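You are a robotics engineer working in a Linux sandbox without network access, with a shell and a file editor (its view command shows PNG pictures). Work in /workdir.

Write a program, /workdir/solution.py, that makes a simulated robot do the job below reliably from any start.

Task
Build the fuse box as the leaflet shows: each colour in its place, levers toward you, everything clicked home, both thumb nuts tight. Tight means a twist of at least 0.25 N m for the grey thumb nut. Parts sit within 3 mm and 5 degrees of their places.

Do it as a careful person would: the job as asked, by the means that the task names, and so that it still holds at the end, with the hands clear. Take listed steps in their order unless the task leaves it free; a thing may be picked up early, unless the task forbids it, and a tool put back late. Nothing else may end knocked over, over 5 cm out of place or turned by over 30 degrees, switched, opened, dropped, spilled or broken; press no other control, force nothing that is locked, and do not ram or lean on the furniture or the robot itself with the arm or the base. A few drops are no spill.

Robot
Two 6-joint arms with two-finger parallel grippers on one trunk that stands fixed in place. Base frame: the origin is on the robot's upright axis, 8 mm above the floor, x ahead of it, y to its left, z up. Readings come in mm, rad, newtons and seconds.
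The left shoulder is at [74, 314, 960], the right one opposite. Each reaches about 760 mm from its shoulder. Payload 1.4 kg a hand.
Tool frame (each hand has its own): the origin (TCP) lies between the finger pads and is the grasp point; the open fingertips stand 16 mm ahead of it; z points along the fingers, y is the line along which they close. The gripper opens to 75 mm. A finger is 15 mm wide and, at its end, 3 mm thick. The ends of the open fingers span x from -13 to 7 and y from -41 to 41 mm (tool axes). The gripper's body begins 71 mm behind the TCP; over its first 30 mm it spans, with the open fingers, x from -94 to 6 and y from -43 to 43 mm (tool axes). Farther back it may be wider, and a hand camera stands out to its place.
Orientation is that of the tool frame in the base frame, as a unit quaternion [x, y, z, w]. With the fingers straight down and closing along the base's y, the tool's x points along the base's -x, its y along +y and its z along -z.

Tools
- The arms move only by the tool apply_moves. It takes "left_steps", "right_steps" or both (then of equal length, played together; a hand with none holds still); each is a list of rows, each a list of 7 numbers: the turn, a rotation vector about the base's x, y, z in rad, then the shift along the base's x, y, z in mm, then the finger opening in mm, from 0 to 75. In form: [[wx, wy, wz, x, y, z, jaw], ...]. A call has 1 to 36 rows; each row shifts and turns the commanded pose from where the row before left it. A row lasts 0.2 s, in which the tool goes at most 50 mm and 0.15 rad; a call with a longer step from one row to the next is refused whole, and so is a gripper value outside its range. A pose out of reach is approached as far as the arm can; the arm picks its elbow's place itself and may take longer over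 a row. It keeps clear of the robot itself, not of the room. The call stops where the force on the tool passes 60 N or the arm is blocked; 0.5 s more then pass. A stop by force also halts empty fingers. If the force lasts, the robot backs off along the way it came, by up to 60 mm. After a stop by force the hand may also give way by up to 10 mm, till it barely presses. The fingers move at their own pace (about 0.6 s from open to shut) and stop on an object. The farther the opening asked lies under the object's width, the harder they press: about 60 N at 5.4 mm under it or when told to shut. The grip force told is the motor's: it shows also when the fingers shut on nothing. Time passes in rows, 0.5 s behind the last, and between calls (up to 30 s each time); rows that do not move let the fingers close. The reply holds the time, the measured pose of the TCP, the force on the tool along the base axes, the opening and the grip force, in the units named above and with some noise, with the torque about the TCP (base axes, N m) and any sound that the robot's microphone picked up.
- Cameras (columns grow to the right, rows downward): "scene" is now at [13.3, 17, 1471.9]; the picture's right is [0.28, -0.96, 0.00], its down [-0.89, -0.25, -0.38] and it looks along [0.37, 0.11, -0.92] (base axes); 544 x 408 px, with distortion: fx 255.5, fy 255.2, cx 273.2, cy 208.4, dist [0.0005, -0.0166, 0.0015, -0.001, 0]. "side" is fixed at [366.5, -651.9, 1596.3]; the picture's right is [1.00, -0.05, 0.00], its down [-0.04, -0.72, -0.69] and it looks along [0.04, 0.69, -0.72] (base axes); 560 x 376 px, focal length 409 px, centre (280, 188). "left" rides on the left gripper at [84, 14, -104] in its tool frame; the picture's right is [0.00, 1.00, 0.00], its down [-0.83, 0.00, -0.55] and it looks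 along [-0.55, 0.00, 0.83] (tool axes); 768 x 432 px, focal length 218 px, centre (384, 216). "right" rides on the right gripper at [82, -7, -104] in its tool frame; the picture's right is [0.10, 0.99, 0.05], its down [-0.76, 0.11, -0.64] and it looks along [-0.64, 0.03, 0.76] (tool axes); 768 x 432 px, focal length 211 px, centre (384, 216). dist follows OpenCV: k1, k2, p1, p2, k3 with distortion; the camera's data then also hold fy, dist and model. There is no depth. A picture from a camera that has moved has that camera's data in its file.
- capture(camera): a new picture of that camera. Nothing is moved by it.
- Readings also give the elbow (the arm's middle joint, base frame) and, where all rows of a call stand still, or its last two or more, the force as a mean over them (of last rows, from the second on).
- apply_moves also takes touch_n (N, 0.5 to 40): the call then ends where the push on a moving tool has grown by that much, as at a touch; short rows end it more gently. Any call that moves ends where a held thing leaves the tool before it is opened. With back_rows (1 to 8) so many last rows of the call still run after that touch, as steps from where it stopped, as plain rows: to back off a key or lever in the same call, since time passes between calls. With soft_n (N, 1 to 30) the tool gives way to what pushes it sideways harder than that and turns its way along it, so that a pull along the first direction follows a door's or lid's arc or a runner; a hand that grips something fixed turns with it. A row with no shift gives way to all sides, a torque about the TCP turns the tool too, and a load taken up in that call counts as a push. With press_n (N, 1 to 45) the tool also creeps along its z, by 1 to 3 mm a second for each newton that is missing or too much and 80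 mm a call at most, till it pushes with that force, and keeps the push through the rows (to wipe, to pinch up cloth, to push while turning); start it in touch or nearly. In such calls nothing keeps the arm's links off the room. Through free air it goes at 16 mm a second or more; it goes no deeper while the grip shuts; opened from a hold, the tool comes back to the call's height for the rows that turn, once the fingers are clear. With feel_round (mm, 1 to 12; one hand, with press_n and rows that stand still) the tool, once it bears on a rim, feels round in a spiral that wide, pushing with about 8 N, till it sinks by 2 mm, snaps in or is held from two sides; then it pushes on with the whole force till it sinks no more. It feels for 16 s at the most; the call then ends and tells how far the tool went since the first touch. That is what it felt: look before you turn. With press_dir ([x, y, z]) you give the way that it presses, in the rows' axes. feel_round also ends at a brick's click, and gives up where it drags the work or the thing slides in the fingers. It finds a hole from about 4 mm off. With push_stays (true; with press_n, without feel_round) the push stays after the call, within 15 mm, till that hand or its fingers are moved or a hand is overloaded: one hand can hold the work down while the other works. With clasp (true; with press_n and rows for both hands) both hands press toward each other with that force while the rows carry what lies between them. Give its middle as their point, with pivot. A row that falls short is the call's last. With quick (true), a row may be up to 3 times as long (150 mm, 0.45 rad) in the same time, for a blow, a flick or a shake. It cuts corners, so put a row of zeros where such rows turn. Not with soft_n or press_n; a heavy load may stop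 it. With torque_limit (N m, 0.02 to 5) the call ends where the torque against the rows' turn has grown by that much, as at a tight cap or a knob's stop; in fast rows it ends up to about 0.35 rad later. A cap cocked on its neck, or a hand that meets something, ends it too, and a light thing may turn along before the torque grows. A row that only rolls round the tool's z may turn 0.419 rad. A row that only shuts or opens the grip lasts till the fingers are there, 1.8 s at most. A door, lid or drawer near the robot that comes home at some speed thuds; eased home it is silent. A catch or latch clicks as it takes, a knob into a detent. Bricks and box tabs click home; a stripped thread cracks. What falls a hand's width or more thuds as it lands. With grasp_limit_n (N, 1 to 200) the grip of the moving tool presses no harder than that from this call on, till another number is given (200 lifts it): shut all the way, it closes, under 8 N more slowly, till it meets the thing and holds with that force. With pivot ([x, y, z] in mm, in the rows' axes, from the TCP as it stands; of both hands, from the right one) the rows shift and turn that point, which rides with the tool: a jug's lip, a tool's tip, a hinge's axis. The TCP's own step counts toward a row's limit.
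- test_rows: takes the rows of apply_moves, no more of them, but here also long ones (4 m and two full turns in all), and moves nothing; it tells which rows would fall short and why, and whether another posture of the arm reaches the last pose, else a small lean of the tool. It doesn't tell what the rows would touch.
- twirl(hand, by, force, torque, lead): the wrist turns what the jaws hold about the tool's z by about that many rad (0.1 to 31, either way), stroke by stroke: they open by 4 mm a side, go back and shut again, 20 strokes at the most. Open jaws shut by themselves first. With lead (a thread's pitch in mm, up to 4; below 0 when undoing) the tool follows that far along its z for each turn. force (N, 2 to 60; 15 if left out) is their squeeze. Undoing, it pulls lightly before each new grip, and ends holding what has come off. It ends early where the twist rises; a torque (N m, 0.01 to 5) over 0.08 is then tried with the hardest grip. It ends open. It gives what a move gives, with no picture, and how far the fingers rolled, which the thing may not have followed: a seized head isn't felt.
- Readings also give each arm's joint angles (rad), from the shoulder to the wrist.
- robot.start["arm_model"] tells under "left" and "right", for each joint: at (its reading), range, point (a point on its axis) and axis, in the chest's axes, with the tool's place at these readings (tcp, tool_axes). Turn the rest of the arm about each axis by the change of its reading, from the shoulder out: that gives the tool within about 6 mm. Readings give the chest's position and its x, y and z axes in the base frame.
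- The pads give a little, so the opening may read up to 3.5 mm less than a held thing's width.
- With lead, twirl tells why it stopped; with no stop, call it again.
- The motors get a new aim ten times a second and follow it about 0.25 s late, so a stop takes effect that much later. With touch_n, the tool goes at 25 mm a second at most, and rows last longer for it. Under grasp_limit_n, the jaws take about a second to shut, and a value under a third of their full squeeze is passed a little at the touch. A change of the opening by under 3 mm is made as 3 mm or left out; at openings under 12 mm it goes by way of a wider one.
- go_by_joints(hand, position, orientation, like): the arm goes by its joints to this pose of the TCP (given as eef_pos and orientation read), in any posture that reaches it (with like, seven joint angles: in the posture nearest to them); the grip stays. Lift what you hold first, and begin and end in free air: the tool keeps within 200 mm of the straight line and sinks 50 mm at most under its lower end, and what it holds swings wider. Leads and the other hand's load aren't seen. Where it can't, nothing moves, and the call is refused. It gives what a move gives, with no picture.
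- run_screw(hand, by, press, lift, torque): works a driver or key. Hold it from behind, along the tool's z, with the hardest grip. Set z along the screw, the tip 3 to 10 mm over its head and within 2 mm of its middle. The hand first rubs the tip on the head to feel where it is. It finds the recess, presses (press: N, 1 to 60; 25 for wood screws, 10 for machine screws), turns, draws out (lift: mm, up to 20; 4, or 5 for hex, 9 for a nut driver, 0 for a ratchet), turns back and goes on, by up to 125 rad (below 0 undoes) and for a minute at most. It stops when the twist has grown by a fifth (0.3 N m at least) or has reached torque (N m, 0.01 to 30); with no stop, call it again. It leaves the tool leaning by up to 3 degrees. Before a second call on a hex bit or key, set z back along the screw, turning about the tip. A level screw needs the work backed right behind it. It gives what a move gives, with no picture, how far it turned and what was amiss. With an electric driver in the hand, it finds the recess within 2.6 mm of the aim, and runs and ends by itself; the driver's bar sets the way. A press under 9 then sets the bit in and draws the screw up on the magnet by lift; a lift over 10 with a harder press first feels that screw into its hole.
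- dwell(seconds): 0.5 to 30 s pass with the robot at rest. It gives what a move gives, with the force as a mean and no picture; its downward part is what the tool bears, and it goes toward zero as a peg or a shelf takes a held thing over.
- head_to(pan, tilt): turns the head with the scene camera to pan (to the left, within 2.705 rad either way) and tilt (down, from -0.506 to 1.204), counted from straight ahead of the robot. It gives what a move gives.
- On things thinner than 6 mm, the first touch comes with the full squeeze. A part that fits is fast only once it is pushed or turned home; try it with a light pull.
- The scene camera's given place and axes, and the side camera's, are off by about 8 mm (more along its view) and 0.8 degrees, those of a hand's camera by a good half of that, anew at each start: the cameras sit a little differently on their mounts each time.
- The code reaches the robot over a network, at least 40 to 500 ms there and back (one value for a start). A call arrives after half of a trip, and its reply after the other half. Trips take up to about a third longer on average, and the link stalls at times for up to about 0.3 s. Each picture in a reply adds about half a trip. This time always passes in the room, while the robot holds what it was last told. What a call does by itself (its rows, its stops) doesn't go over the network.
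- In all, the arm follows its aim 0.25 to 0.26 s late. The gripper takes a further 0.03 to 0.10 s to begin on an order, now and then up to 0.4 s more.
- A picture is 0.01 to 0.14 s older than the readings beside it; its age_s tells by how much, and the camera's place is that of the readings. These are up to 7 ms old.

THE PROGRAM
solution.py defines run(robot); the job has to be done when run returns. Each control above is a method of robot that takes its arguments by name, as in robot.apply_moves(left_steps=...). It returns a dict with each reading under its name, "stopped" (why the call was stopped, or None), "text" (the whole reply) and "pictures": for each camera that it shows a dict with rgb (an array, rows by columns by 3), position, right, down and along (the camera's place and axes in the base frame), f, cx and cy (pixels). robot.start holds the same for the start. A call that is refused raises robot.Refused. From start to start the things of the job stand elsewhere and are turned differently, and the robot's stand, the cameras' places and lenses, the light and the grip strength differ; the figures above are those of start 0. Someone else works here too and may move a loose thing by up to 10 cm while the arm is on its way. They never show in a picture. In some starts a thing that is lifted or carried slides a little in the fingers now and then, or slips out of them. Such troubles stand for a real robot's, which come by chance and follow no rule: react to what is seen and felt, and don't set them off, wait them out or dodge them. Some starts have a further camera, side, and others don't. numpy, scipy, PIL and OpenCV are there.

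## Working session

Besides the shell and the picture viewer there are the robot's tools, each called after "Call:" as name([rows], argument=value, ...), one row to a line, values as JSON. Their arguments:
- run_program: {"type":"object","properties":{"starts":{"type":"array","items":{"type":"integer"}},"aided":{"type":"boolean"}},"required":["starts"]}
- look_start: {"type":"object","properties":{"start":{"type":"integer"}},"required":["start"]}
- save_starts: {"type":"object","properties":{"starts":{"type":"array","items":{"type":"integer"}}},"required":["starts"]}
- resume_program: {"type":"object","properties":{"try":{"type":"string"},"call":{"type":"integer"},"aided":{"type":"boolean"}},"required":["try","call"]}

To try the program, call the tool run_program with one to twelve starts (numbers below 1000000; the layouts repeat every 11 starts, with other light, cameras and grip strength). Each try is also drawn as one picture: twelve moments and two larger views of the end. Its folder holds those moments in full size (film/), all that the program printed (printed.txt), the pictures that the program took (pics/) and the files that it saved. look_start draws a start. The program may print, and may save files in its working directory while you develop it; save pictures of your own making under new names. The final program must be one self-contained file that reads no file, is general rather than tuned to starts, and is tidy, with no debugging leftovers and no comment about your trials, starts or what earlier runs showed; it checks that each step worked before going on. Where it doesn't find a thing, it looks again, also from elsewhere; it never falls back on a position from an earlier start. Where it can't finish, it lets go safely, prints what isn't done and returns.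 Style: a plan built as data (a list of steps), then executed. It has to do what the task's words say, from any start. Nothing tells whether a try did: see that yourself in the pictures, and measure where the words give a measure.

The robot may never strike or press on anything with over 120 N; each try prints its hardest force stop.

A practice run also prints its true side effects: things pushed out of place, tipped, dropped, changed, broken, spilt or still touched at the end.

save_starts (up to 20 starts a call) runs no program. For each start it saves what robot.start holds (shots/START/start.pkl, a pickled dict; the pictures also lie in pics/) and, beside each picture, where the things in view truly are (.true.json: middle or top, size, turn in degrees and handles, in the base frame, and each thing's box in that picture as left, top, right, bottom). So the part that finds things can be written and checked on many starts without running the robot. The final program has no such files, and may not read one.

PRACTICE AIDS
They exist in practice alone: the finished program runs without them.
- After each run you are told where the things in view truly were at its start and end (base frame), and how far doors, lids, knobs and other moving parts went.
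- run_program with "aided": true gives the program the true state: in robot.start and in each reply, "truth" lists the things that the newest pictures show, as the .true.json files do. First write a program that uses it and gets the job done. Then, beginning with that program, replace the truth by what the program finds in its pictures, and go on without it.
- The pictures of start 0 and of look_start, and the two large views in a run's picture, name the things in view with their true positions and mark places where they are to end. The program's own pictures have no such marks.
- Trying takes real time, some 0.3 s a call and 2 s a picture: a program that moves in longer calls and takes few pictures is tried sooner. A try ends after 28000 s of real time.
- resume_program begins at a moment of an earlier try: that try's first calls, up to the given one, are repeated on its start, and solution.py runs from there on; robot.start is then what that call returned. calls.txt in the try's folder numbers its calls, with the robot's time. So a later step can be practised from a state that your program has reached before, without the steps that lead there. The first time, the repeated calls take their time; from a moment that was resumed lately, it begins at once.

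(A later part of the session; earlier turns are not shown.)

```bash
cd /workdir && cat src/h_plan.py
```

```text
# --------------------------------------------------------------------------------------------
# Free space, grasps and routes
# --------------------------------------------------------------------------------------------

def skin(solids, spacing):
    """Points all over the faces of some solids."""
    points = []
    for low, high, _ in solids:
        sides = [(low[i - 1], low[i], high[i], high[i - 1]) for i in range(len(low))]
        for a, b, c, d in sides + [ring[::len(ring) // 4] for ring in (low, high)]:
            u, v = (np.linspace(0, 1, int(np.linalg.norm(ends, axis=1).max() / spacing) + 2)
                    for ends in ([b - a, c - d], [d - a, c - b]))
            u, v = u[:, None, None], v[:, None]
            points.append(((a + u * (b - a)) * (1 - v) + (d + u * (c - d)) * v).reshape(-1, 3))
    return np.unique(np.vstack(points).round(1), axis=0).astype(np.float32)


@cache
def hand_points():
    """Groups of points on a shut hand: where, how they move with the opening, and which margins they want."""
    body = palm_model(0)[2:] + [block((68, 97), 24, (-122, -88), 'hand'), drum(-44, 0, 42, (-205, -130), 'hand', 8)]
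    groups = [(skin(fingers_model(0, [0]), 3), 0.5, (0, 1, 2)), (skin(fingers_model(0, [1]), 5), 0.5, (0, 1, 2)),
              (skin(fingers_model(0, [2, 3]), 10), 0.5, (2, 3, 3)), (skin(body, 16), 0, (3, 4, 4))]
    return [(points.T, np.sign(points[:, 1]) * np.float32(rate), margins) for points, rate, margins in groups]


class Relief:
    """The heights of some items over a grid of 1 mm, grown by each of several margins (aside, up)."""
    MARGINS = ((1, 0), (2, 0), (4, 0), (8, 8), (16, 16))

    def __init__(self, items, frame):
        self.into = inv(frame)
        corners = np.vstack([apply(self.into @ T, shape.corners) for shape, T in items])
        self.into = shift(*(20 - np.floor(corners.min(0)[:2])), 0) @ self.into
        heights = np.full((np.ptp(corners, axis=0)[:2] + 42).astype(int), -1e4, np.float32)
        for shape, T in items:
            corners, planes = apply(self.into @ T, shape.corners), shape.planes @ inv(self.into @ T)
            for s in range(len(shape.solids)):
                self._raise(heights, corners[slice(*shape.first_corner[s:s + 2])],
                            planes[slice(*shape.first_face[s:s + 2])])
        self.grown = [cv2.dilate(heights, np.ones((2 * aside + 1,) * 2, np.uint8)) + up for aside, up in self.MARGINS]

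    @staticmethod
    def _raise(heights, corners, planes):
        (x0, y0, _), (x1, y1, _) = corners.min(0).astype(int), corners.max(0).astype(int) + 2
        x, y = np.ogrid[x0:x1, y0:y1]
        outline = cv2.convexHull(corners[:, :2].astype(np.float32))[:, 0]
        top = np.full((x1 - x0, y1 - y0), corners[:, 2].max(), np.float32)
        for a, b, c, d in planes[planes[:, 2] > 0.2]:
            np.minimum(top, -a / c * x - (b * y + d) / c, out=top)
        for (ax, ay), (bx, by) in zip(outline, np.roll(outline, -1, 0)):
            top[(bx - ax) * (y - ay) < (by - ay) * (x - ax)] = -1e4
        np.maximum(heights[x0:x1, y0:y1], top, out=heights[x0:x1, y0:y1])

    def _over(self, points, margins):
        """For each margin, the heights over it of points given by pose, axis and point."""
        rows, columns = self.grown[0].shape
        x, y = (np.clip(points[:, k] + 0.5, 0, top - 1).astype(np.int32) for k, top in enumerate((rows, columns)))
        cell = x * columns + y
        return [points[:, 2] - self.grown[m].take(cell) for m in margins]

    def over(self, poses, points, margin):
        M = self.into @ poses
        return self._over(M[:, :3, :3] @ points.T + M[:, :3, 3:], [margin])[0]

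    def cost(self, poses, openings, least=0):
        """How tight it is for a hand at each pose: zero if it is well clear, infinite if it would touch."""
        M, openings = (self.into @ poses)[:, :3].astype(np.float32), np.broadcast_to(np.float32(openings), len(poses))
        cost = np.zeros(len(poses))
        for points, rate, margins in hand_points():
            left = np.flatnonzero(np.isfinite(cost))
            places = M[left, :, :3] @ points + M[left, :, 3:] + (M[left, :, 1] * openings[left, None])[..., None] * rate
            touch, tight, near = (h.min(1) for h in self._over(places, [max(m, least) for m in margins]))
            cost[left] += np.where(touch < 0, np.inf, 1.5 * (tight < 0) + 0.7 * (near < 0))
        return cost


TIP = 14.8
PAD = np.array([[-5.9, TIP], [5.8, TIP], [7.6, 1.8], [-17.5, 1.8]])     # its outline in the tool's x and z
PAD_MIDDLE = np.array([-1.5, 0, 8.5])


class Grasps:
    """The ways to hold a kind of part: tool poses in its frame, with widths, openings and costs."""

    def __init__(self, kind, scale):
        self.shape = Shape(kind.solids, scale)
        found = [grasp for patch in kind.patches for grasp in self._on_patch(patch, scale)]
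        self.poses, self.widths, self.slants, self.costs = map(np.array, zip(*found))
        self.openings = np.maximum(self.widths + 9, 15)
        self.points = self.poses[:, :3] @ [*PAD_MIDDLE, 1]
        self.costs += kind.heft * np.linalg.norm(self.points - self.shape.middle, axis=1)

    @staticmethod
    def _on_patch(patch, scale):
        ranges = np.array([span(patch.x), span(patch.y), span(patch.z)]) * scale
        axis = 'xyz'.index(patch.axis)
        plane, width = [(axis + 1) % 3, (axis + 2) % 3], np.ptp(ranges[axis])
        pad = np.mgrid[-17:8, -0.5:TIP:1].reshape(2, -1).T
        pad = pad[(pad[:, 0] > 0.9 * pad[:, 1] - 19.1) & (pad[:, 0] < 7.9 - 0.14 * pad[:, 1])]
        sizes = np.ptp(ranges[plane], axis=1)
        enough = min(70, 0.25 * sizes.prod(), 5 * sizes.min())
        for angle, sign in itertools.product(np.arange(24) * 15 * DEG, (-1, 1)):
            y, z = sign * np.eye(3)[axis], [np.cos(angle), np.sin(angle)] @ np.eye(3)[plane]
            R = np.c_[np.cross(y, z), y, z]
            choices = []
            for k in plane:
                size, ahead = np.ptp(ranges[k]), np.sign(z[k])
                count = 1 if size < 36 else 3 if size < 90 else 7
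                spots = ranges[k].mean() + (np.arange(count) - count // 2) * (size - 16) / max(count - 1, 1)
                choices.append(list(spots - R[k] @ PAD_MIDDLE))
                if size < 36 and abs(z[k]) > 0.2:
                    lead = (ahead * PAD @ R[k, ::2]).max()
                    depths = [size - 0.7, size - 2.5] if size < 15 else [7, 11, 15]
                    choices[-1] += [ranges[k].mean() + ahead * (depth - size / 2 - lead) for depth in depths]
            for place in itertools.product(*choices):
                on = pad @ R[plane][:, ::2].T + place
                on = on[((on > ranges[plane, 0]) & (on < ranges[plane, 1])).all(1)]
                if len(on) >= enough:
                    G = pose(R, ranges.mean(1))
                    G[plane, 3] = place
                    yield G, width, patch.slant, patch.cost + 150 / len(on)

    @cache
    def _open(self, up):
        R = pose(Rotation.align_vectors([UP], [up])[0].as_matrix())
        return np.isfinite(Relief([(self.shape, R)], np.eye(4)).cost(R @ self.poses, self.openings))

    def open_at(self, T):
        """Which grasps can be reached from above, as far as the part itself goes, when it has this pose."""
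        k = np.argmax(abs(T[2, :3]))
        return self._open(tuple(np.eye(3)[k] * np.sign(T[2, k]))) & (self.poses[:, :3, 2] @ T[2, :3] < -0.2)


@cache
def grasps_of(kind, scale):
    return Grasps(KINDS[kind], scale)


def sits_well(world, part):
    """Whether a part sits in the fingers about as its grasp has it."""
    pads = shift(PAD_MIDDLE)
    distance, angle = apart(inv(part.rel) @ pads, grasps_of(part.kind, world.scale).poses[part.grasp] @ pads)
    return distance < 4 and angle < 7


def raised(T, height):
    return shift(0, 0, height) @ T


def reach_cost(hand, poses):
    q, margin = hand.reach(poses)
    return np.where((margin > 3) & (np.sin(q[..., 4]) > 0.3), 10 / np.maximum(margin, 3), np.inf)


BALLS = np.array([[-2, 0, 5, 16], [-12, 0, -18, 26], [-25, 0, -45, 40], [-43, 0, -80, 66], [-44, 0, -160, 55],
                  [82, 0, -104, 32]], float)     # centres and radii of balls that hold a hand


def hands_gap(first, second):
    """About the least distance between two hands, for each pair of their poses."""
    a, b = ((T[:, :3, :3] @ BALLS[:, :3].T + T[:, :3, 3:]).transpose(2, 0, 1) for T in (first, second))
    return np.min([cdist(a[i], b[j]) - BALLS[i, 3] - BALLS[j, 3] for i, j in np.ndindex(len(a), len(b))], axis=0)


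@dataclass
class Leg:
    """One action on a part's way: 'pick', 'lay', 'pass' or 'fit'."""
    action: str
    pose: np.ndarray = None     # of the part; for 'fit' it is counted from the part's place
    hand: Hand = None           # the hand that takes it
    grasp: int = None
    slant: float = 0.0
    cost: float = 0.0
    then: 'Leg' = None          # what follows if the part comes to sit in the fingers as meant


class Route:
    """Finds the next leg for a part.  A hold is a hand and a grasp; costs are arrays over all holds."""
    LAY, PASS = 6.0, 14.0

    def __init__(self, world, part, goal, shunned):
        self.world, self.part, self.goal, self.kind = world, part, goal, KINDS[part.kind]
        self.grasps, self.hands = grasps_of(part.kind, world.scale), list(world.hands.values())
        self.relief, self.poses = world.relief([part]), self.grasps.poses.copy()
        self.taking = self.grasps.costs + np.zeros((2, 1))
        for hand, grasp in shunned:
            self.taking[self.hands.index(hand)] += 4 * np.exp(-self.unlike(self.poses[grasp]) / 15)
        self.held = None
        if part.parent in self.hands:
            self.held = self.hands.index(part.parent), part.grasp
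            if not sits_well(world, part):
                self.poses[part.grasp] = inv(part.rel)

    def unlike(self, G):
        return np.linalg.norm((self.poses - G)[:, :3] * [30, 30, 30, 1], axis=(1, 2))

    def at(self, T, relief, tools=None):
        """The cost of each hold when the part has this pose."""
        cost, some = np.full((2, len(self.poses)), np.inf), self.grasps.open_at(T)
        tools = T @ self.poses if tools is None else tools
        if self.held:
            own = tools[self.held[1]]
            some[self.held[1]] = own[2, 2] < -0.1 and abs(own[2, 1]) < 0.45
        some = np.flatnonzero(some)
        for i, hand in enumerate(self.hands):
            cost[i, some] = np.maximum(reach_cost(hand, tools[some]), reach_cost(hand, raised(tools[some], 35)))
        if relief:
            some = np.flatnonzero(np.isfinite(cost).any(0))
            cost[:, some] += np.maximum(relief.cost(tools[some], self.grasps.openings[some]),
                                        relief.cost(tools[some], self.grasps.widths[some]))
        return cost + 1.5 * (1 + tools[:, 2, 2])

    def pick_ups(self):
        """The ways to take the part from where it lies: its pose (or a twin), a slant, and the costs."""
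        ways = []
        for twin, slant in itertools.product(self.kind.twins, (0, -10, 10, -20, 20)):
            if abs(slant) <= self.grasps.slants.max():
                T = self.part.pose @ twin
                tools = off_ground(self.world, slanted(T, self.poses, slant), self.grasps.openings)
                cost = self.at(T, self.relief, tools) + np.where(abs(slant) <= self.grasps.slants, slant ** 2 / 40, np.inf)
                ways.append((T, slant, cost))
        return ways

    def lay_bys(self):
        """Poses on free level ground where the part could be laid to be taken anew, with rough costs."""
        shape, board = self.part.shape, self.world.board.pose
        spots = np.mgrid[250:520:20, -460:461:20, 0:1].reshape(3, -1).T.astype(float)
        spots[:, 2] = self.world.ground(spots)[0]
        ring = skin([drum(0, 0, min(shape.radius, 60) + 45, (22, 23), 'hand', 8)], 25)
        poses = np.tile(np.eye(4), (len(spots), 1, 1))
        poses[:, :3, 3] = spots
        crowded, found = 90 * (self.relief.over(poses, ring + 8 * UP, 4).min(1) < 0), []
        for rest in self.kind.lays or self.kind.rests:
            rest = rest @ shift(-shape.middle)
            x, y, z = apply(rest, shape.corners).max(0)
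            foot, rest = skin([block(x, y, (0, 0), 'hand')], 12), raised(rest, z)
            floor = Relief([(Shape([block(30, 30, (-1, 0), 'wood')], 9), np.eye(4))], np.eye(4))
            low = floor.cost(rest @ self.poses, self.grasps.openings)
            for heading in range(0, 360, 30):
                poses[:, :3, :3] = (board @ turn('z', heading))[:3, :3]
                level = self.relief.over(poses, foot, 3).min(1) > -9
                borne = self.relief.over(poses, foot * 0.9, 0).max(1) < 1
                for anchor in ([350, 0], [360, 220], [360, -220]):
                    cost = np.where(level & borne, np.linalg.norm(spots[:, :2] - anchor, axis=1) + crowded, np.inf)
                    if np.isfinite(cost.min()):
                        T = poses[np.argmin(cost)] @ rest
                        found.append((T, self.at(T, None) + low))
        return found

    def passes(self, givers, value):
        """For the holds in `givers`: the cost onward if the other hand takes the part in the air, and how."""
        air = np.tile(shift(400, 0, self.world.board.pose[2, 3] + 190), (500, 1, 1))
        air[:, :3, :3] = Rotation.random(len(air), random_state=0).as_matrix()
        air = air @ shift(-self.part.shape.middle)
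        cost, legs = np.full(value.shape, np.inf), {}
        for i, j in ((0, 1), (1, 0)):
            onward = value[j] + self.taking[j]
            gives, takes = np.flatnonzero(givers[i]), np.argsort(onward)[:min(300, np.isfinite(onward).sum())]
            if not len(gives) or not len(takes):
                continue
            ease = []
            for hand, some in ((self.hands[i], gives), (self.hands[j], takes)):
                tools = air[:, None] @ self.poses[some]
                inward = -np.sign(ROOT[hand.side][1]) * tools[..., 1, 2]
                ease.append((reach_cost(hand, tools) < 0.4) & (tools[..., 2, 2] < -0.15) & (inward > 0.1))
            common, room = ease[0].T.astype(np.float32) @ ease[1], hands_gap(self.poses[gives], self.poses[takes])
            total = np.where((common > 0) & (room > 3), onward[takes] + 15 / np.maximum(room, 3) + 2 / (common + 1), np.inf)
            for a, b in enumerate(total.argmin(1)):
                cost[i, gives[a]] = total[a, b] + self.PASS
                legs[i, gives[a]] = Leg('pass', air[np.argmax(ease[0][:, a] & ease[1][:, b])], self.hands[j], takes[b])
        return cost, legs

    def next_leg(self):
        pick_ups = [] if self.held else self.pick_ups()
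        start = np.min([cost + self.taking for *_, cost in pick_ups] + [self.taking + np.inf], axis=0)
        if self.held:
            start[self.held] = 0
        off_middle = np.linalg.norm((self.grasps.points - self.part.shape.middle)[:, :2], axis=1)
        ends = np.array([self.at(self.goal @ twin, self.relief) for twin in self.kind.twins])
        ends += 0.03 * (off_middle - off_middle.min()) + 2 * (1 + self.poses[:, 2, 2])
        value = ends.min(0)
        stages = [(value, lambda hold: Leg('fit', self.kind.twins[ends[:, hold[0], hold[1]].argmin()]))]
        if (start + value).min() > start.min() + value.min() + self.LAY or not np.isfinite((start + value).min()):
            stages += self.detours(start, value)
        value, leg_for = min(stages, key=lambda stage: (start + stage[0]).min())
        hold = np.unravel_index(np.argmin(start + value), value.shape)
        if not np.isfinite(start[hold] + value[hold]):
            return None
        if self.held:
            leg = leg_for(hold)
        else:
            T, slant, _ = min(pick_ups, key=lambda way: way[2][hold])
            leg = Leg('pick', T, self.hands[hold[0]], hold[1], slant, then=leg_for(hold))
        leg.cost = start[hold] + value[hold]
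        return leg

    def detours(self, start, direct):
        """The costs onward with ever more changes of hold, each with a function that tells the first of them."""
        poses, costs = map(np.array, zip(*self.lay_bys()))
        checked, stages = set(), []

        def lay(value):
            while True:
                onward = (costs + value + self.taking).min((1, 2)) + self.LAY
                total = costs + onward[:, None, None]
                best = np.argmin((total + start).min((1, 2)))
                if best in checked:
                    stages.append((total.min(0), lambda hold: Leg('lay', poses[total[:, hold[0], hold[1]].argmin()])))
                    return np.minimum(value, total.min(0))
                checked.add(best)
                costs[best] = self.at(poses[best], self.relief)

        once = lay(direct)
        value = lay(once)
        if (start + value).min() > start.min() + direct.min() + self.PASS + self.LAY:
            givers = np.isfinite(start) | np.isfinite(costs).any(0) & (self.taking < self.taking.min() + 5)
            cost, legs = self.passes(givers & (once > direct.min() + self.PASS), once)
            stages.append((cost, lambda hold: legs[hold]))
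            lay(lay(np.minimum(value, cost)))
        return stages


def slanted(T, grasps, slant):
    """Tool poses for grasps on a part at T, swung about a line through the pads along the part's length."""
    tools, R = T @ grasps, spin(T[:3, 0] * slant * DEG)
    pads = tools[..., :3, :] @ [*PAD_MIDDLE, 1]
    tools[..., :3, :3] = R @ tools[..., :3, :3]
    tools[..., :3, 3] = pads - tools[..., :3, :3] @ PAD_MIDDLE
    return tools


def off_ground(world, tools, openings):
    """The tool poses, raised a little where the fingertips would scrape."""
    tools, cant = tools.copy(), abs(tools[:, 2, 1])
    tips = tools[:, 2, 3] + (tools[:, 2, :3:2] @ PAD.T).min(1) - cant * (openings / 2 + 3.4)
    tools[:, 2, 3] += np.clip(world.ground(tools[:, :3] @ [0, 0, TIP, 1])[0] + 0.2 - tips, 0, 1.5 + 12 * cant)
    return tools
```

```bash
cd /workdir && cat src/c_models.py src/d_see.py
```

```text
# --------------------------------------------------------------------------------------------
# Models.  Each part is given as it stands in the finished box: x to the right, y away, z up.
# --------------------------------------------------------------------------------------------

PAINTS = dict(
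    unknown=(130, 130, 130), white=(214, 214, 212), table=(104, 126, 107), wood=(182, 161, 131),
    oak=(125, 92, 66), mat=(58, 60, 64), steel=(172, 175, 183), grey=(162, 165, 171),
    slate=(122, 126, 132), ink=(75, 74, 72), black=(56, 57, 58), hand=(65, 64, 62),
    brass=(185, 162, 90), copper=(165, 105, 70), brown=(114, 78, 63), red=(180, 76, 78),
    blue=(80, 112, 178), yellow=(210, 180, 72), green=(78, 132, 84), orange=(218, 130, 76),
    fir=(66, 124, 70), bronze=(140, 110, 48), zinc=(118, 118, 120))
PAINT = {name: number for number, name in enumerate(PAINTS)}
SHINY = [PAINT[name] for name in ('brass', 'steel', 'bronze', 'zinc')]

ROW = ['red', 'blue', 'yellow', 'blue', 'red', 'yellow', 'blue', 'green', 'orange']
PITCH = 17.4
BOARD_X, BOARD_Y, BOARD_Z, TABLE_Z = 415.2, (-106, 202.2), -2.8, -11.1
STUD_X, STUD_Y, STUD_TOP = 108.3, 55.85, 78.3
EARTH_Y = -61.0


def table_model():
    outline = np.array([[-640, -360, 0], [565, -360, 0], [565, 85, 0], [190, 420, 0], [-640, 420, 0]], float)
    return [(outline - 30 * UP, outline + TABLE_Z * UP, 'table')]


def leaflet_model(half, paint):
    return moved(turn('x', -30), [block(half, (0, 2), (0, 1.414 * half), paint)])


def trunk_model():
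    return [block((0, 180), 420, (800, 905), 'hand'), block((0, 130), 230, (800, 1500), 'hand')]


def board_model():
    holders = [block((k * 53.5, k * 68.2), (y + j * 1.9, y + j * 5.3), (BOARD_Z, 7.9), 'oak')
               for k in (-1, 1) for j in (-1, 1) for y in (133.5, 183.6)]
    return [block(BOARD_X, BOARD_Y, (TABLE_Z, BOARD_Z), 'wood'), block(139.9, 96.1, (BOARD_Z, -1.8), 'mat')] + holders


def base_model():
    walls = (5, 22.1)
    solids = [block(123.59, 82.09, (-1.8, 5), 'white'), block(123.6, (-82.1, -78.4), walls, 'white'),
              block(29.3, (78.4, 82.1), walls, 'white'), block(96.4, 16.6, (10.4, 11.4), 'steel'),
              block(53.8, (EARTH_Y - 5.8, EARTH_Y + 5.8), (5, 16.1), 'grey')]
    for k in (-1, 1):
        solids += [block((k * 120, k * 123.6), 78.4, walls, 'white'),
                   block((k * 57.7, k * 123.6), (78.4, 82.1), walls, 'white'),
                   block((k * 96.4, k * 103.7), 18.8, (5, 25.7), 'grey'),
                   block((k * 53.8, k * 58.3), (EARTH_Y - 7.5, EARTH_Y + 7.5), (5, 25.7), 'grey'),
                   drum(k * STUD_X, STUD_Y, 6.7, (5, 62.3), 'white'),
                   drum(k * STUD_X, STUD_Y, 2.5, (62.3, STUD_TOP), 'brass', 8)]
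        solids += [block((k * 38.8, k * 48), (EARTH_Y + j * 6.5, EARTH_Y + j * 9.1), (5, 21.9), 'grey')
                   for j in (-1, 1)]
        solids += [decal((x - 0.63, x + 0.63), (k * 24.8, k * 40.9), 7.1, 'ink') for x in np.arange(-3.5, 5) * PITCH]
    return solids + [decal((x - 7.5, x + 7.5), 2.7, 11.4, 'black') for x in np.arange(-3, 4) * 28.95]


def housing(half, colour, pocket):
    """The body that all devices on the rail share; `pocket` is where the busbars' teeth go in."""
    solids = [block(half, 43.5, (5.2, 42.6), 'white'), block(half, 21.6, (42.6, 64), 'white'),
              decal(half, (3, 21.6), 64, colour), block(half, (21.6, 21.66), (56.4, 64), colour)]
    for k in (-1, 1):
        solids.append(block(half, (k * 17.3, k * 43.5), (0, 5.2), 'white'))
        if pocket is not None:
            solids.append(decal((pocket - 3.8, pocket + 3.8), (k * 37.6, k * 40.7), 42.6, 'black'))
    return solids


def breaker_model(colour, lever_top):
    return housing(8.35, colour, None if colour == 'orange' else 0) + [
        decal(6.3, (-16.3, -2), 64, 'black'), block(5.4, (-15, -9), (64, lever_top), colour)]


def switch_model():
    return housing(17, 'black', PITCH / 2) + [
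        decal(6.3, (-16.3, -2), 64, 'black'), block(5.4, (-15, -9), (64, 71.3), 'black'),
        block((9.4, 15.2), (-15, -6.5), (64, 66), 'yellow')]


def busbar_model(colour):
    teeth = [block((x - 2.8, x + 2.8), 0.7, (-7.7, 0), 'copper') for x in np.arange(-4, 5) * PITCH]
    return [block(78.1, 2.8, (0, 11), colour)] + teeth


def earth_model():
    screws = [drum(x, 0, 2.6, (14.8, 16.3), 'zinc', 8) for x in np.arange(-4, 5) * 10.65]
    return [block(53.1, 5.6, (0, 10.7), 'fir'), block(48.3, 3.9, (10.7, 14.8), 'bronze')] + screws


def grommet_model():
    flanges = [block(17.1, (k * 2.6, k * 5.6), (0, 16.2), 'black') for k in (-1, 1)]
    return [block(13.6, 2.6, (0, 16.1), 'black')] + flanges


def strip_model():
    fields = [(-5.5, -3.5, 'ink')] + [(i - 3.5, i - 2.5, colour) for i, colour in enumerate(ROW)]
    return [block(95.7, 7.7, (0, 9.8), 'white')] + [
        decal((a * PITCH + 1.1, b * PITCH - 1.1), (1.3, 6.6), 9.8, colour) for a, b, colour in fields]


def nut_model():
    return [drum(0, 0, 13, (6.3, 17), 'slate'), drum(0, 0, 8, (0, 6.3), 'slate', 12),
            drum(0, 0, 2.6, (17, 17.06), 'black', 8)]


def cover_model():
    solids, top, rim = [], (40, 42.9), (42.9, 45.7)
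    for k in (-1, 1):
        solids += [block(124, (k * 21.8, k * 81.9), top, 'white'), block((k * 95.7, k * 124), 21.8, top, 'white'),
                   block(124, (k * 79, k * 81.9), (0, 40), 'white'), block((k * 121, k * 124), 79, (0, 40), 'white'),
                   block((k * 109.2, k * 119.5), (-38.1, 12.7), (42.9, 57), 'grey'),
                   block(98.8, (-46.6 + k * 8, -46.6 + k * 10.8), rim, 'white'),
                   block((k * 96, k * 98.8), (-54.6, -38.6), rim, 'white'),
                   drum(k * STUD_X, STUD_Y, 3.9, (42.9, 42.96), 'ink', 8)]
    return solids


def fingers_model(opening, levels):
    """The fingers between some of their cross sections, which are counted from the tip."""
    sections = [(14.8, (-5.9, 5.8), 0.1, 2.4), (1.8, (-17.5, 7.6), 0.15, 3.4), (-16, (-32.4, 7.6), 1, 7.2),
                (-40, (-51.5, 8.4), 1.9, 16.5), (-64, (-76, 8.4), 3, 25)]
    rings = {k: [oblong(x, (k * (opening / 2 + inner), k * (opening / 2 + outer)), z)
                 for z, x, inner, outer in sections] for k in (-1, 1)}
    return [(ring[i + 1], ring[i], 'hand') for ring in rings.values() for i in levels]


def palm_model(opening):
    return fingers_model(opening, [3]) + [block((-94, 8), 45, (-92, -62), 'hand'),
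                                          drum(-44, 0, 29, (-195, -92), 'hand')]

# --------------------------------------------------------------------------------------------
# Drawing models and fitting them to pictures
# --------------------------------------------------------------------------------------------

class View:
    """A picture without distortion and the pose of its camera (x right, y down, z ahead)."""

    def __init__(self, picture):
        rgb = np.asarray(picture['rgb'])
        self.f, self.centre = picture['f'], np.array([picture['cx'], picture['cy']])
        if picture.get('dist') is not None:
            cx, cy = self.centre - 0.5
            given = np.array([[self.f, 0, cx], [0, picture.get('fy', self.f), cy], [0, 0, 1]])
            plain = np.array([[self.f, 0, cx], [0, self.f, cy], [0, 0, 1]])
            rgb = cv2.undistort(rgb, given, np.asarray(picture['dist'], float), None, plain)
        self.rgb = rgb.astype(np.float32)
        self.palette = np.array(list(PAINTS.values()), np.float32)
        self.size = np.array(rgb.shape[1::-1])
        axes = np.c_[picture['right'], picture['down'], picture['along']]
        self.told = pose(Rotation.from_matrix(axes).as_matrix(), picture['position'])
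        self.pose = self.told

    def develop(self, gain, palette):
        self.rgb, self.palette = np.minimum(self.rgb * gain, 255 * gain.min()), palette

    def pixels(self, local):
        return local[..., :2] / np.maximum(local[..., 2:], 1e-3) * self.f + self.centre

    def project(self, points):
        return self.pixels(apply(inv(self.pose), points))

    def shows(self, point):
        local = apply(inv(self.pose), point)
        return local[2] > 30 and (abs(self.pixels(local) - self.centre) < self.size * 0.55).all()

    def on_level(self, pixels, z):
        """Where the rays through these pixels meet the level z."""
        flat = (np.asarray(pixels, float) - self.centre) / self.f
        ray = np.concatenate([flat, np.ones_like(flat[..., :1])], -1) @ self.pose[:3, :3].T
        return self.pose[:3, 3] + ray * (z - self.pose[2, 3]) / np.minimum(ray[..., 2:], -1e-3)

    def window(self, items, margin):
        """The part of the picture that holds the items, as two corners."""
        local = np.vstack([apply(inv(self.pose) @ T, shape.corners) for shape, T in items])
        pixels = self.pixels(local)
        low = np.clip(np.floor(pixels.min(0) - margin), 0, self.size - 2)
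        high = np.clip(np.ceil(pixels.max(0) + margin), low + 2, self.size)
        return low.astype(int), high.astype(int)


class Drawing:
    """Items (shape, pose) as a view would show them: the face seen in each pixel, and colours."""

    def __init__(self, view, items, window=None, fine=2):
        self.view, self.items, self.fine = view, items, fine
        self.low, high = window or (np.zeros(2, int), view.size)
        size = (high - self.low) * fine
        rays = [((self.low[k] + (np.arange(size[k]) + 0.5) / fine - view.centre[k]) / view.f)
                .astype(np.float32) for k in (0, 1)]
        nearness = np.zeros(size[::-1], np.int32)
        base = np.zeros(size[::-1], np.int32)
        self.first = [1]
        for shape, T in items:
            self._draw(shape, inv(view.pose) @ T, rays, nearness, base)
            self.first.append(self.first[-1] + len(shape.planes))
        self.face, self.nearness = base + (nearness & 31), nearness.view(np.float32)
        self.paint = np.concatenate([[0]] + [shape.paints for shape, _ in items])
        self.rise = np.concatenate([[1]] + [shape.planes[:, :3] @ T[2, :3] for shape, T in items])
        self.rise[self.paint == PAINT['hand']] = 0
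        colours = view.palette[self.paint] * (0.58 + np.where(self.rise > 0, 0.42, 0.15) * self.rise)[:, None]
        image = np.take(np.minimum(colours, 255).astype(np.uint8), self.face, axis=0)
        image = cv2.resize(image, tuple(high - self.low), interpolation=cv2.INTER_AREA)
        self.rgb = cv2.GaussianBlur(image.astype(np.float32), (0, 0), 0.6)

    def _draw(self, shape, M, rays, nearness, base):
        """Casts rays at each solid.  The low bits of an inverse depth hold the face's number."""
        local = apply(M, shape.corners)
        pixels = (self.view.pixels(local) - self.low) * self.fine
        starts, size = shape.first_corner[:-1], nearness.shape[::-1]
        lows = np.clip(np.minimum.reduceat(pixels, starts) - 1, 0, size).astype(int)
        highs = np.clip(np.maximum.reduceat(pixels, starts) + 1, 0, size).astype(int)
        normal = shape.planes[:, :3] @ M[:3, :3].T
        offset = shape.planes[:, 3] - normal @ M[:3, 3]
        slope = (-normal / np.where(abs(offset) < 1e-3, 1e-3, offset)[:, None]).astype(np.float32)
        shown = (highs > lows).all(1) & (np.maximum.reduceat(local[:, 2], starts) > 5)
        for s in np.flatnonzero(shown):
            (u0, v0), (u1, v1), f0 = lows[s], highs[s], shape.first_face[s]
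            across, down = rays[0][u0:u1], rays[1][v0:v1, None]
            enter, leave = None, np.float32(0)
            for f in range(f0, shape.first_face[s + 1]):
                level = slope[f, 0] * across + (slope[f, 1] * down + slope[f, 2])
                if offset[f] > 0:
                    level = level.view(np.int32) & ~31 | (f - f0)
                    enter = level if enter is None else np.minimum(enter, level, out=enter)
                else:
                    leave = np.maximum(level, leave, out=level)
            if enter is not None:
                hit = (enter.view(np.float32) > leave) & (enter > nearness[v0:v1, u0:u1])
                np.copyto(nearness[v0:v1, u0:u1], enter, where=hit)
                np.copyto(base[v0:v1, u0:u1], self.first[-1] + f0, where=hit)

    def face_at(self, pixels):
        at = np.clip((pixels - self.low) * self.fine, 0, np.array(self.face.shape[::-1]) - 1).astype(int)
        return self.face[at[..., 1], at[..., 0]]

    def mask(self, index):
        face = self.face[::self.fine, ::self.fine]
        return (face >= self.first[index]) & (face < self.first[index + 1])


def sample(image, pixels):
    pixels = (pixels - 0.5).astype(np.float32)
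    return cv2.remap(image, pixels[..., 0], pixels[..., 1], cv2.INTER_LINEAR, borderMode=cv2.BORDER_REPLICATE)


def slopes(image, pixels, normal, reach):
    """The change of brightness and hue along short lines that cross edges."""
    line = pixels[:, None] + np.arange(-reach - 0.5, reach + 1)[:, None] * normal[:, None]
    along = normal[:, None, ::-1] * [1, -1]
    profile = sum(sample(image, line + k * along) for k in (-1, 0, 1)) / 3
    return np.diff(np.log(profile + 25), axis=1) @ HUE_AXES


HUE_AXES = np.array([[0.58, 0.58, 0.58], [0.9, -0.9, 0], [0.5, 0.5, -1.0]], np.float32).T
TAPER = np.array([0.15, 0.55, 0.9, 1, 0.9, 0.55, 0.15], np.float32)


class Edges:
    """Points on an item's drawn edges, each with the few likeliest places of it in the picture."""

    def __init__(self, drawing, index, reach, spacing=3.0):
        self.view, self.reach = drawing.view, reach
        view = drawing.view
        shape, T = drawing.items[index]
        M = inv(view.pose) @ T
        local = apply(M, shape.corners)
        facing = shape.planes @ inv(M)[:, 3] > 0
        edges = shape.edges[facing[shape.edges[:, 2:]].any(1)]
        a, b = local[edges[:, 0]], local[edges[:, 1]]
        length = np.linalg.norm(np.cross(b - a, unit(a + b)), axis=1) * view.f / np.maximum((a + b)[:, 2] / 2, 60)
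        count = np.maximum(np.round(length / spacing), length > 1.2).astype(int)
        edges = np.repeat(edges, count, axis=0)
        share = (np.arange(len(edges)) - np.repeat(np.cumsum(count) - count, count) + 0.5) / np.repeat(count, count)
        a, b = local[edges[:, 0]], local[edges[:, 1]]
        at = a + share[:, None] * (b - a)
        pixels = view.pixels(at)
        normal = unit(view.pixels(at + 0.01 * unit(b - a)) - pixels)[:, ::-1] * [1, -1]
        sides = [drawing.face_at(pixels + k * 0.6 * normal) - drawing.first[index] for k in (-1, 1)]
        keep = (at[:, 2] > 15) & (pixels > 4).all(1) & (pixels < view.size - 4).all(1) & (sides[0] != sides[1])
        keep &= np.any([side == edges[:, k] for side in sides for k in (2, 3)], axis=0)
        keep = np.flatnonzero(keep)
        if len(keep):
            drawn = slopes(drawing.rgb, pixels[keep] - drawing.low, normal[keep], 4)
            strength = np.linalg.norm(drawn, axis=2)
            clear = strength[:, 3:6].max(1) > np.maximum(0.05, 0.45 * strength[:, 2:7].max(1))
            keep, drawn = keep[clear], drawn[clear]
        self.ends, self.share = edges[keep, :2], share[keep, None]
        self.points = shape.corners[self.ends[:, 0]] * (1 - self.share) + shape.corners[self.ends[:, 1]] * self.share
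        self.normal, self.pixels = normal[keep], pixels[keep]
        self.places = self.trust = np.zeros((0, 3))
        if len(keep):
            self._match(drawn, slopes(view.rgb, self.pixels, self.normal, reach + 4))

    def _match(self, drawn, seen):
        model = drawn[:, 1:-1]
        power = np.einsum('ntc,ntc,t->n', model, model, TAPER)[:, None]

        def likeness(profile):
            parts = np.lib.stride_tricks.sliding_window_view(profile, 7, axis=1)
            energy = np.einsum('ndct,ndct,t->nd', parts, parts, TAPER)
            return np.einsum('ndct,ntc->nd', parts, model * TAPER[:, None]), energy

        def summit(c):
            bend = np.minimum(c[:, :-2] - 2 * c[:, 1:-1] + c[:, 2:], -1e-6)
            return np.clip((c[:, :-2] - c[:, 2:]) / (2 * bend), -0.8, 0.8)

        c, energy = likeness(seen)
        inner = c[:, 1:-1]
        agree = np.clip(inner / np.sqrt(power * (energy[:, 1:-1] + 0.002)), 0, 1)
        trust = agree ** 3 * np.clip(inner / power / 0.5, 0, 1) * np.clip(inner / np.sqrt(power) / 0.15, 0, 1)
        trust *= (inner >= c[:, :-2]) & (inner > c[:, 2:])
        places = np.arange(inner.shape[1]) - inner.shape[1] // 2 + summit(c) - summit(likeness(drawn)[0])
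        best = np.argsort(-trust, axis=1)[:, :max(3, self.reach // 4)]
        self.trust = np.take_along_axis(trust, best, 1)
        self.places = np.take_along_axis(places, best, 1) + (self.pixels * self.normal).sum(1)[:, None]

    def misses(self, T, slack):
        """For a pose of the item: each point's miss, its weight, and its gradient by a twist of the item."""
        M = inv(self.view.pose) @ T
        local = apply(M, self.points)
        depth = np.maximum(local[:, 2:], 5)
        off = self.places - (self.view.pixels(local) * self.normal).sum(1)[:, None]
        odds = self.trust * np.exp(-0.5 * (off / slack) ** 2)
        total = odds.sum(1)
        miss = (odds * off).sum(1) / (total + 1e-9)
        weight = (odds * self.trust).sum(1) / (total + 0.1)
        slope = np.c_[self.normal, -(self.normal * local[:, :2] / depth).sum(1)] * self.view.f / depth @ M[:3, :3]
        return miss, weight, np.c_[slope, np.cross(self.points, slope)]

    def likeliest(self, T, ways):
        """The twist that fits best, out of those made of up to one step along each of the ways (columns)."""
        rates = (self.misses(T, 1)[2] @ ways).astype(np.float32)
        off = (self.places - (self.pixels * self.normal).sum(1)[:, None]).astype(np.float32)
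        some = slice(None, None, len(off) // 250 + 1)
        grid = np.arange(-self.reach - 4, self.reach + 4, 0.5)[:, None, None]
        chance = np.random.default_rng(0)
        steps = chance.uniform(-1, 1, (6000, ways.shape[1])) * chance.uniform(0.3, 1, (6000, 1))
        for slack, size in ((2, 0.08), (1.4, 0.04), (1, 0.02), (0.8, 0)):
            table = (self.trust[some] * np.exp(-0.5 * ((off[some] - grid) / slack) ** 2)).max(2)
            at = np.clip(2 * (steps @ rates[some].T - grid.min()) + 0.5, 0, len(grid) - 1).astype(int)
            best = steps[np.argsort(-np.take_along_axis(table, at, 0).sum(1))[:20]]
            steps = np.vstack([best, np.repeat(best, 40, 0) + chance.normal(size=(800, ways.shape[1])) * size])
        return ways @ best[0]


EDGE_NOISE = 1.2    # px; wide, because neighbouring points of an edge err together


def adjust(edge_sets, poses, expected, covariance):
    """Twists the poses so that the edges (a list for each pose) fall on their places.

    The twists are a priori as expected, within the covariance.  Returns them, the information
    that the pictures hold on them, and for each pose the share of its edges that were found.
    """
    x, prior = np.zeros(6 * len(poses)), np.linalg.inv(covariance)
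    for stage in (1, 0.85, 0.7, 0.55, 0.4, 0.2, 0, 0):
        information, pull, support = np.zeros_like(prior), np.zeros_like(x), np.zeros(len(poses))
        for i, (sets, T) in enumerate(zip(edge_sets, poses)):
            own = slice(6 * i, 6 * i + 6)
            for edges in sets:
                miss, weight, slope = edges.misses(T @ twist(x[own]), 0.7 * (0.85 * edges.reach) ** stage)
                information[own, own] += slope.T @ (slope * weight[:, None]) / EDGE_NOISE ** 2
                pull[own] += slope.T @ (weight * miss) / EDGE_NOISE ** 2
                support[i] += weight.sum() / (sum(len(e.points) for e in sets) + 5)
        x = x + np.linalg.solve(information + prior, pull - prior @ (x - expected))
    return x, information, support
```

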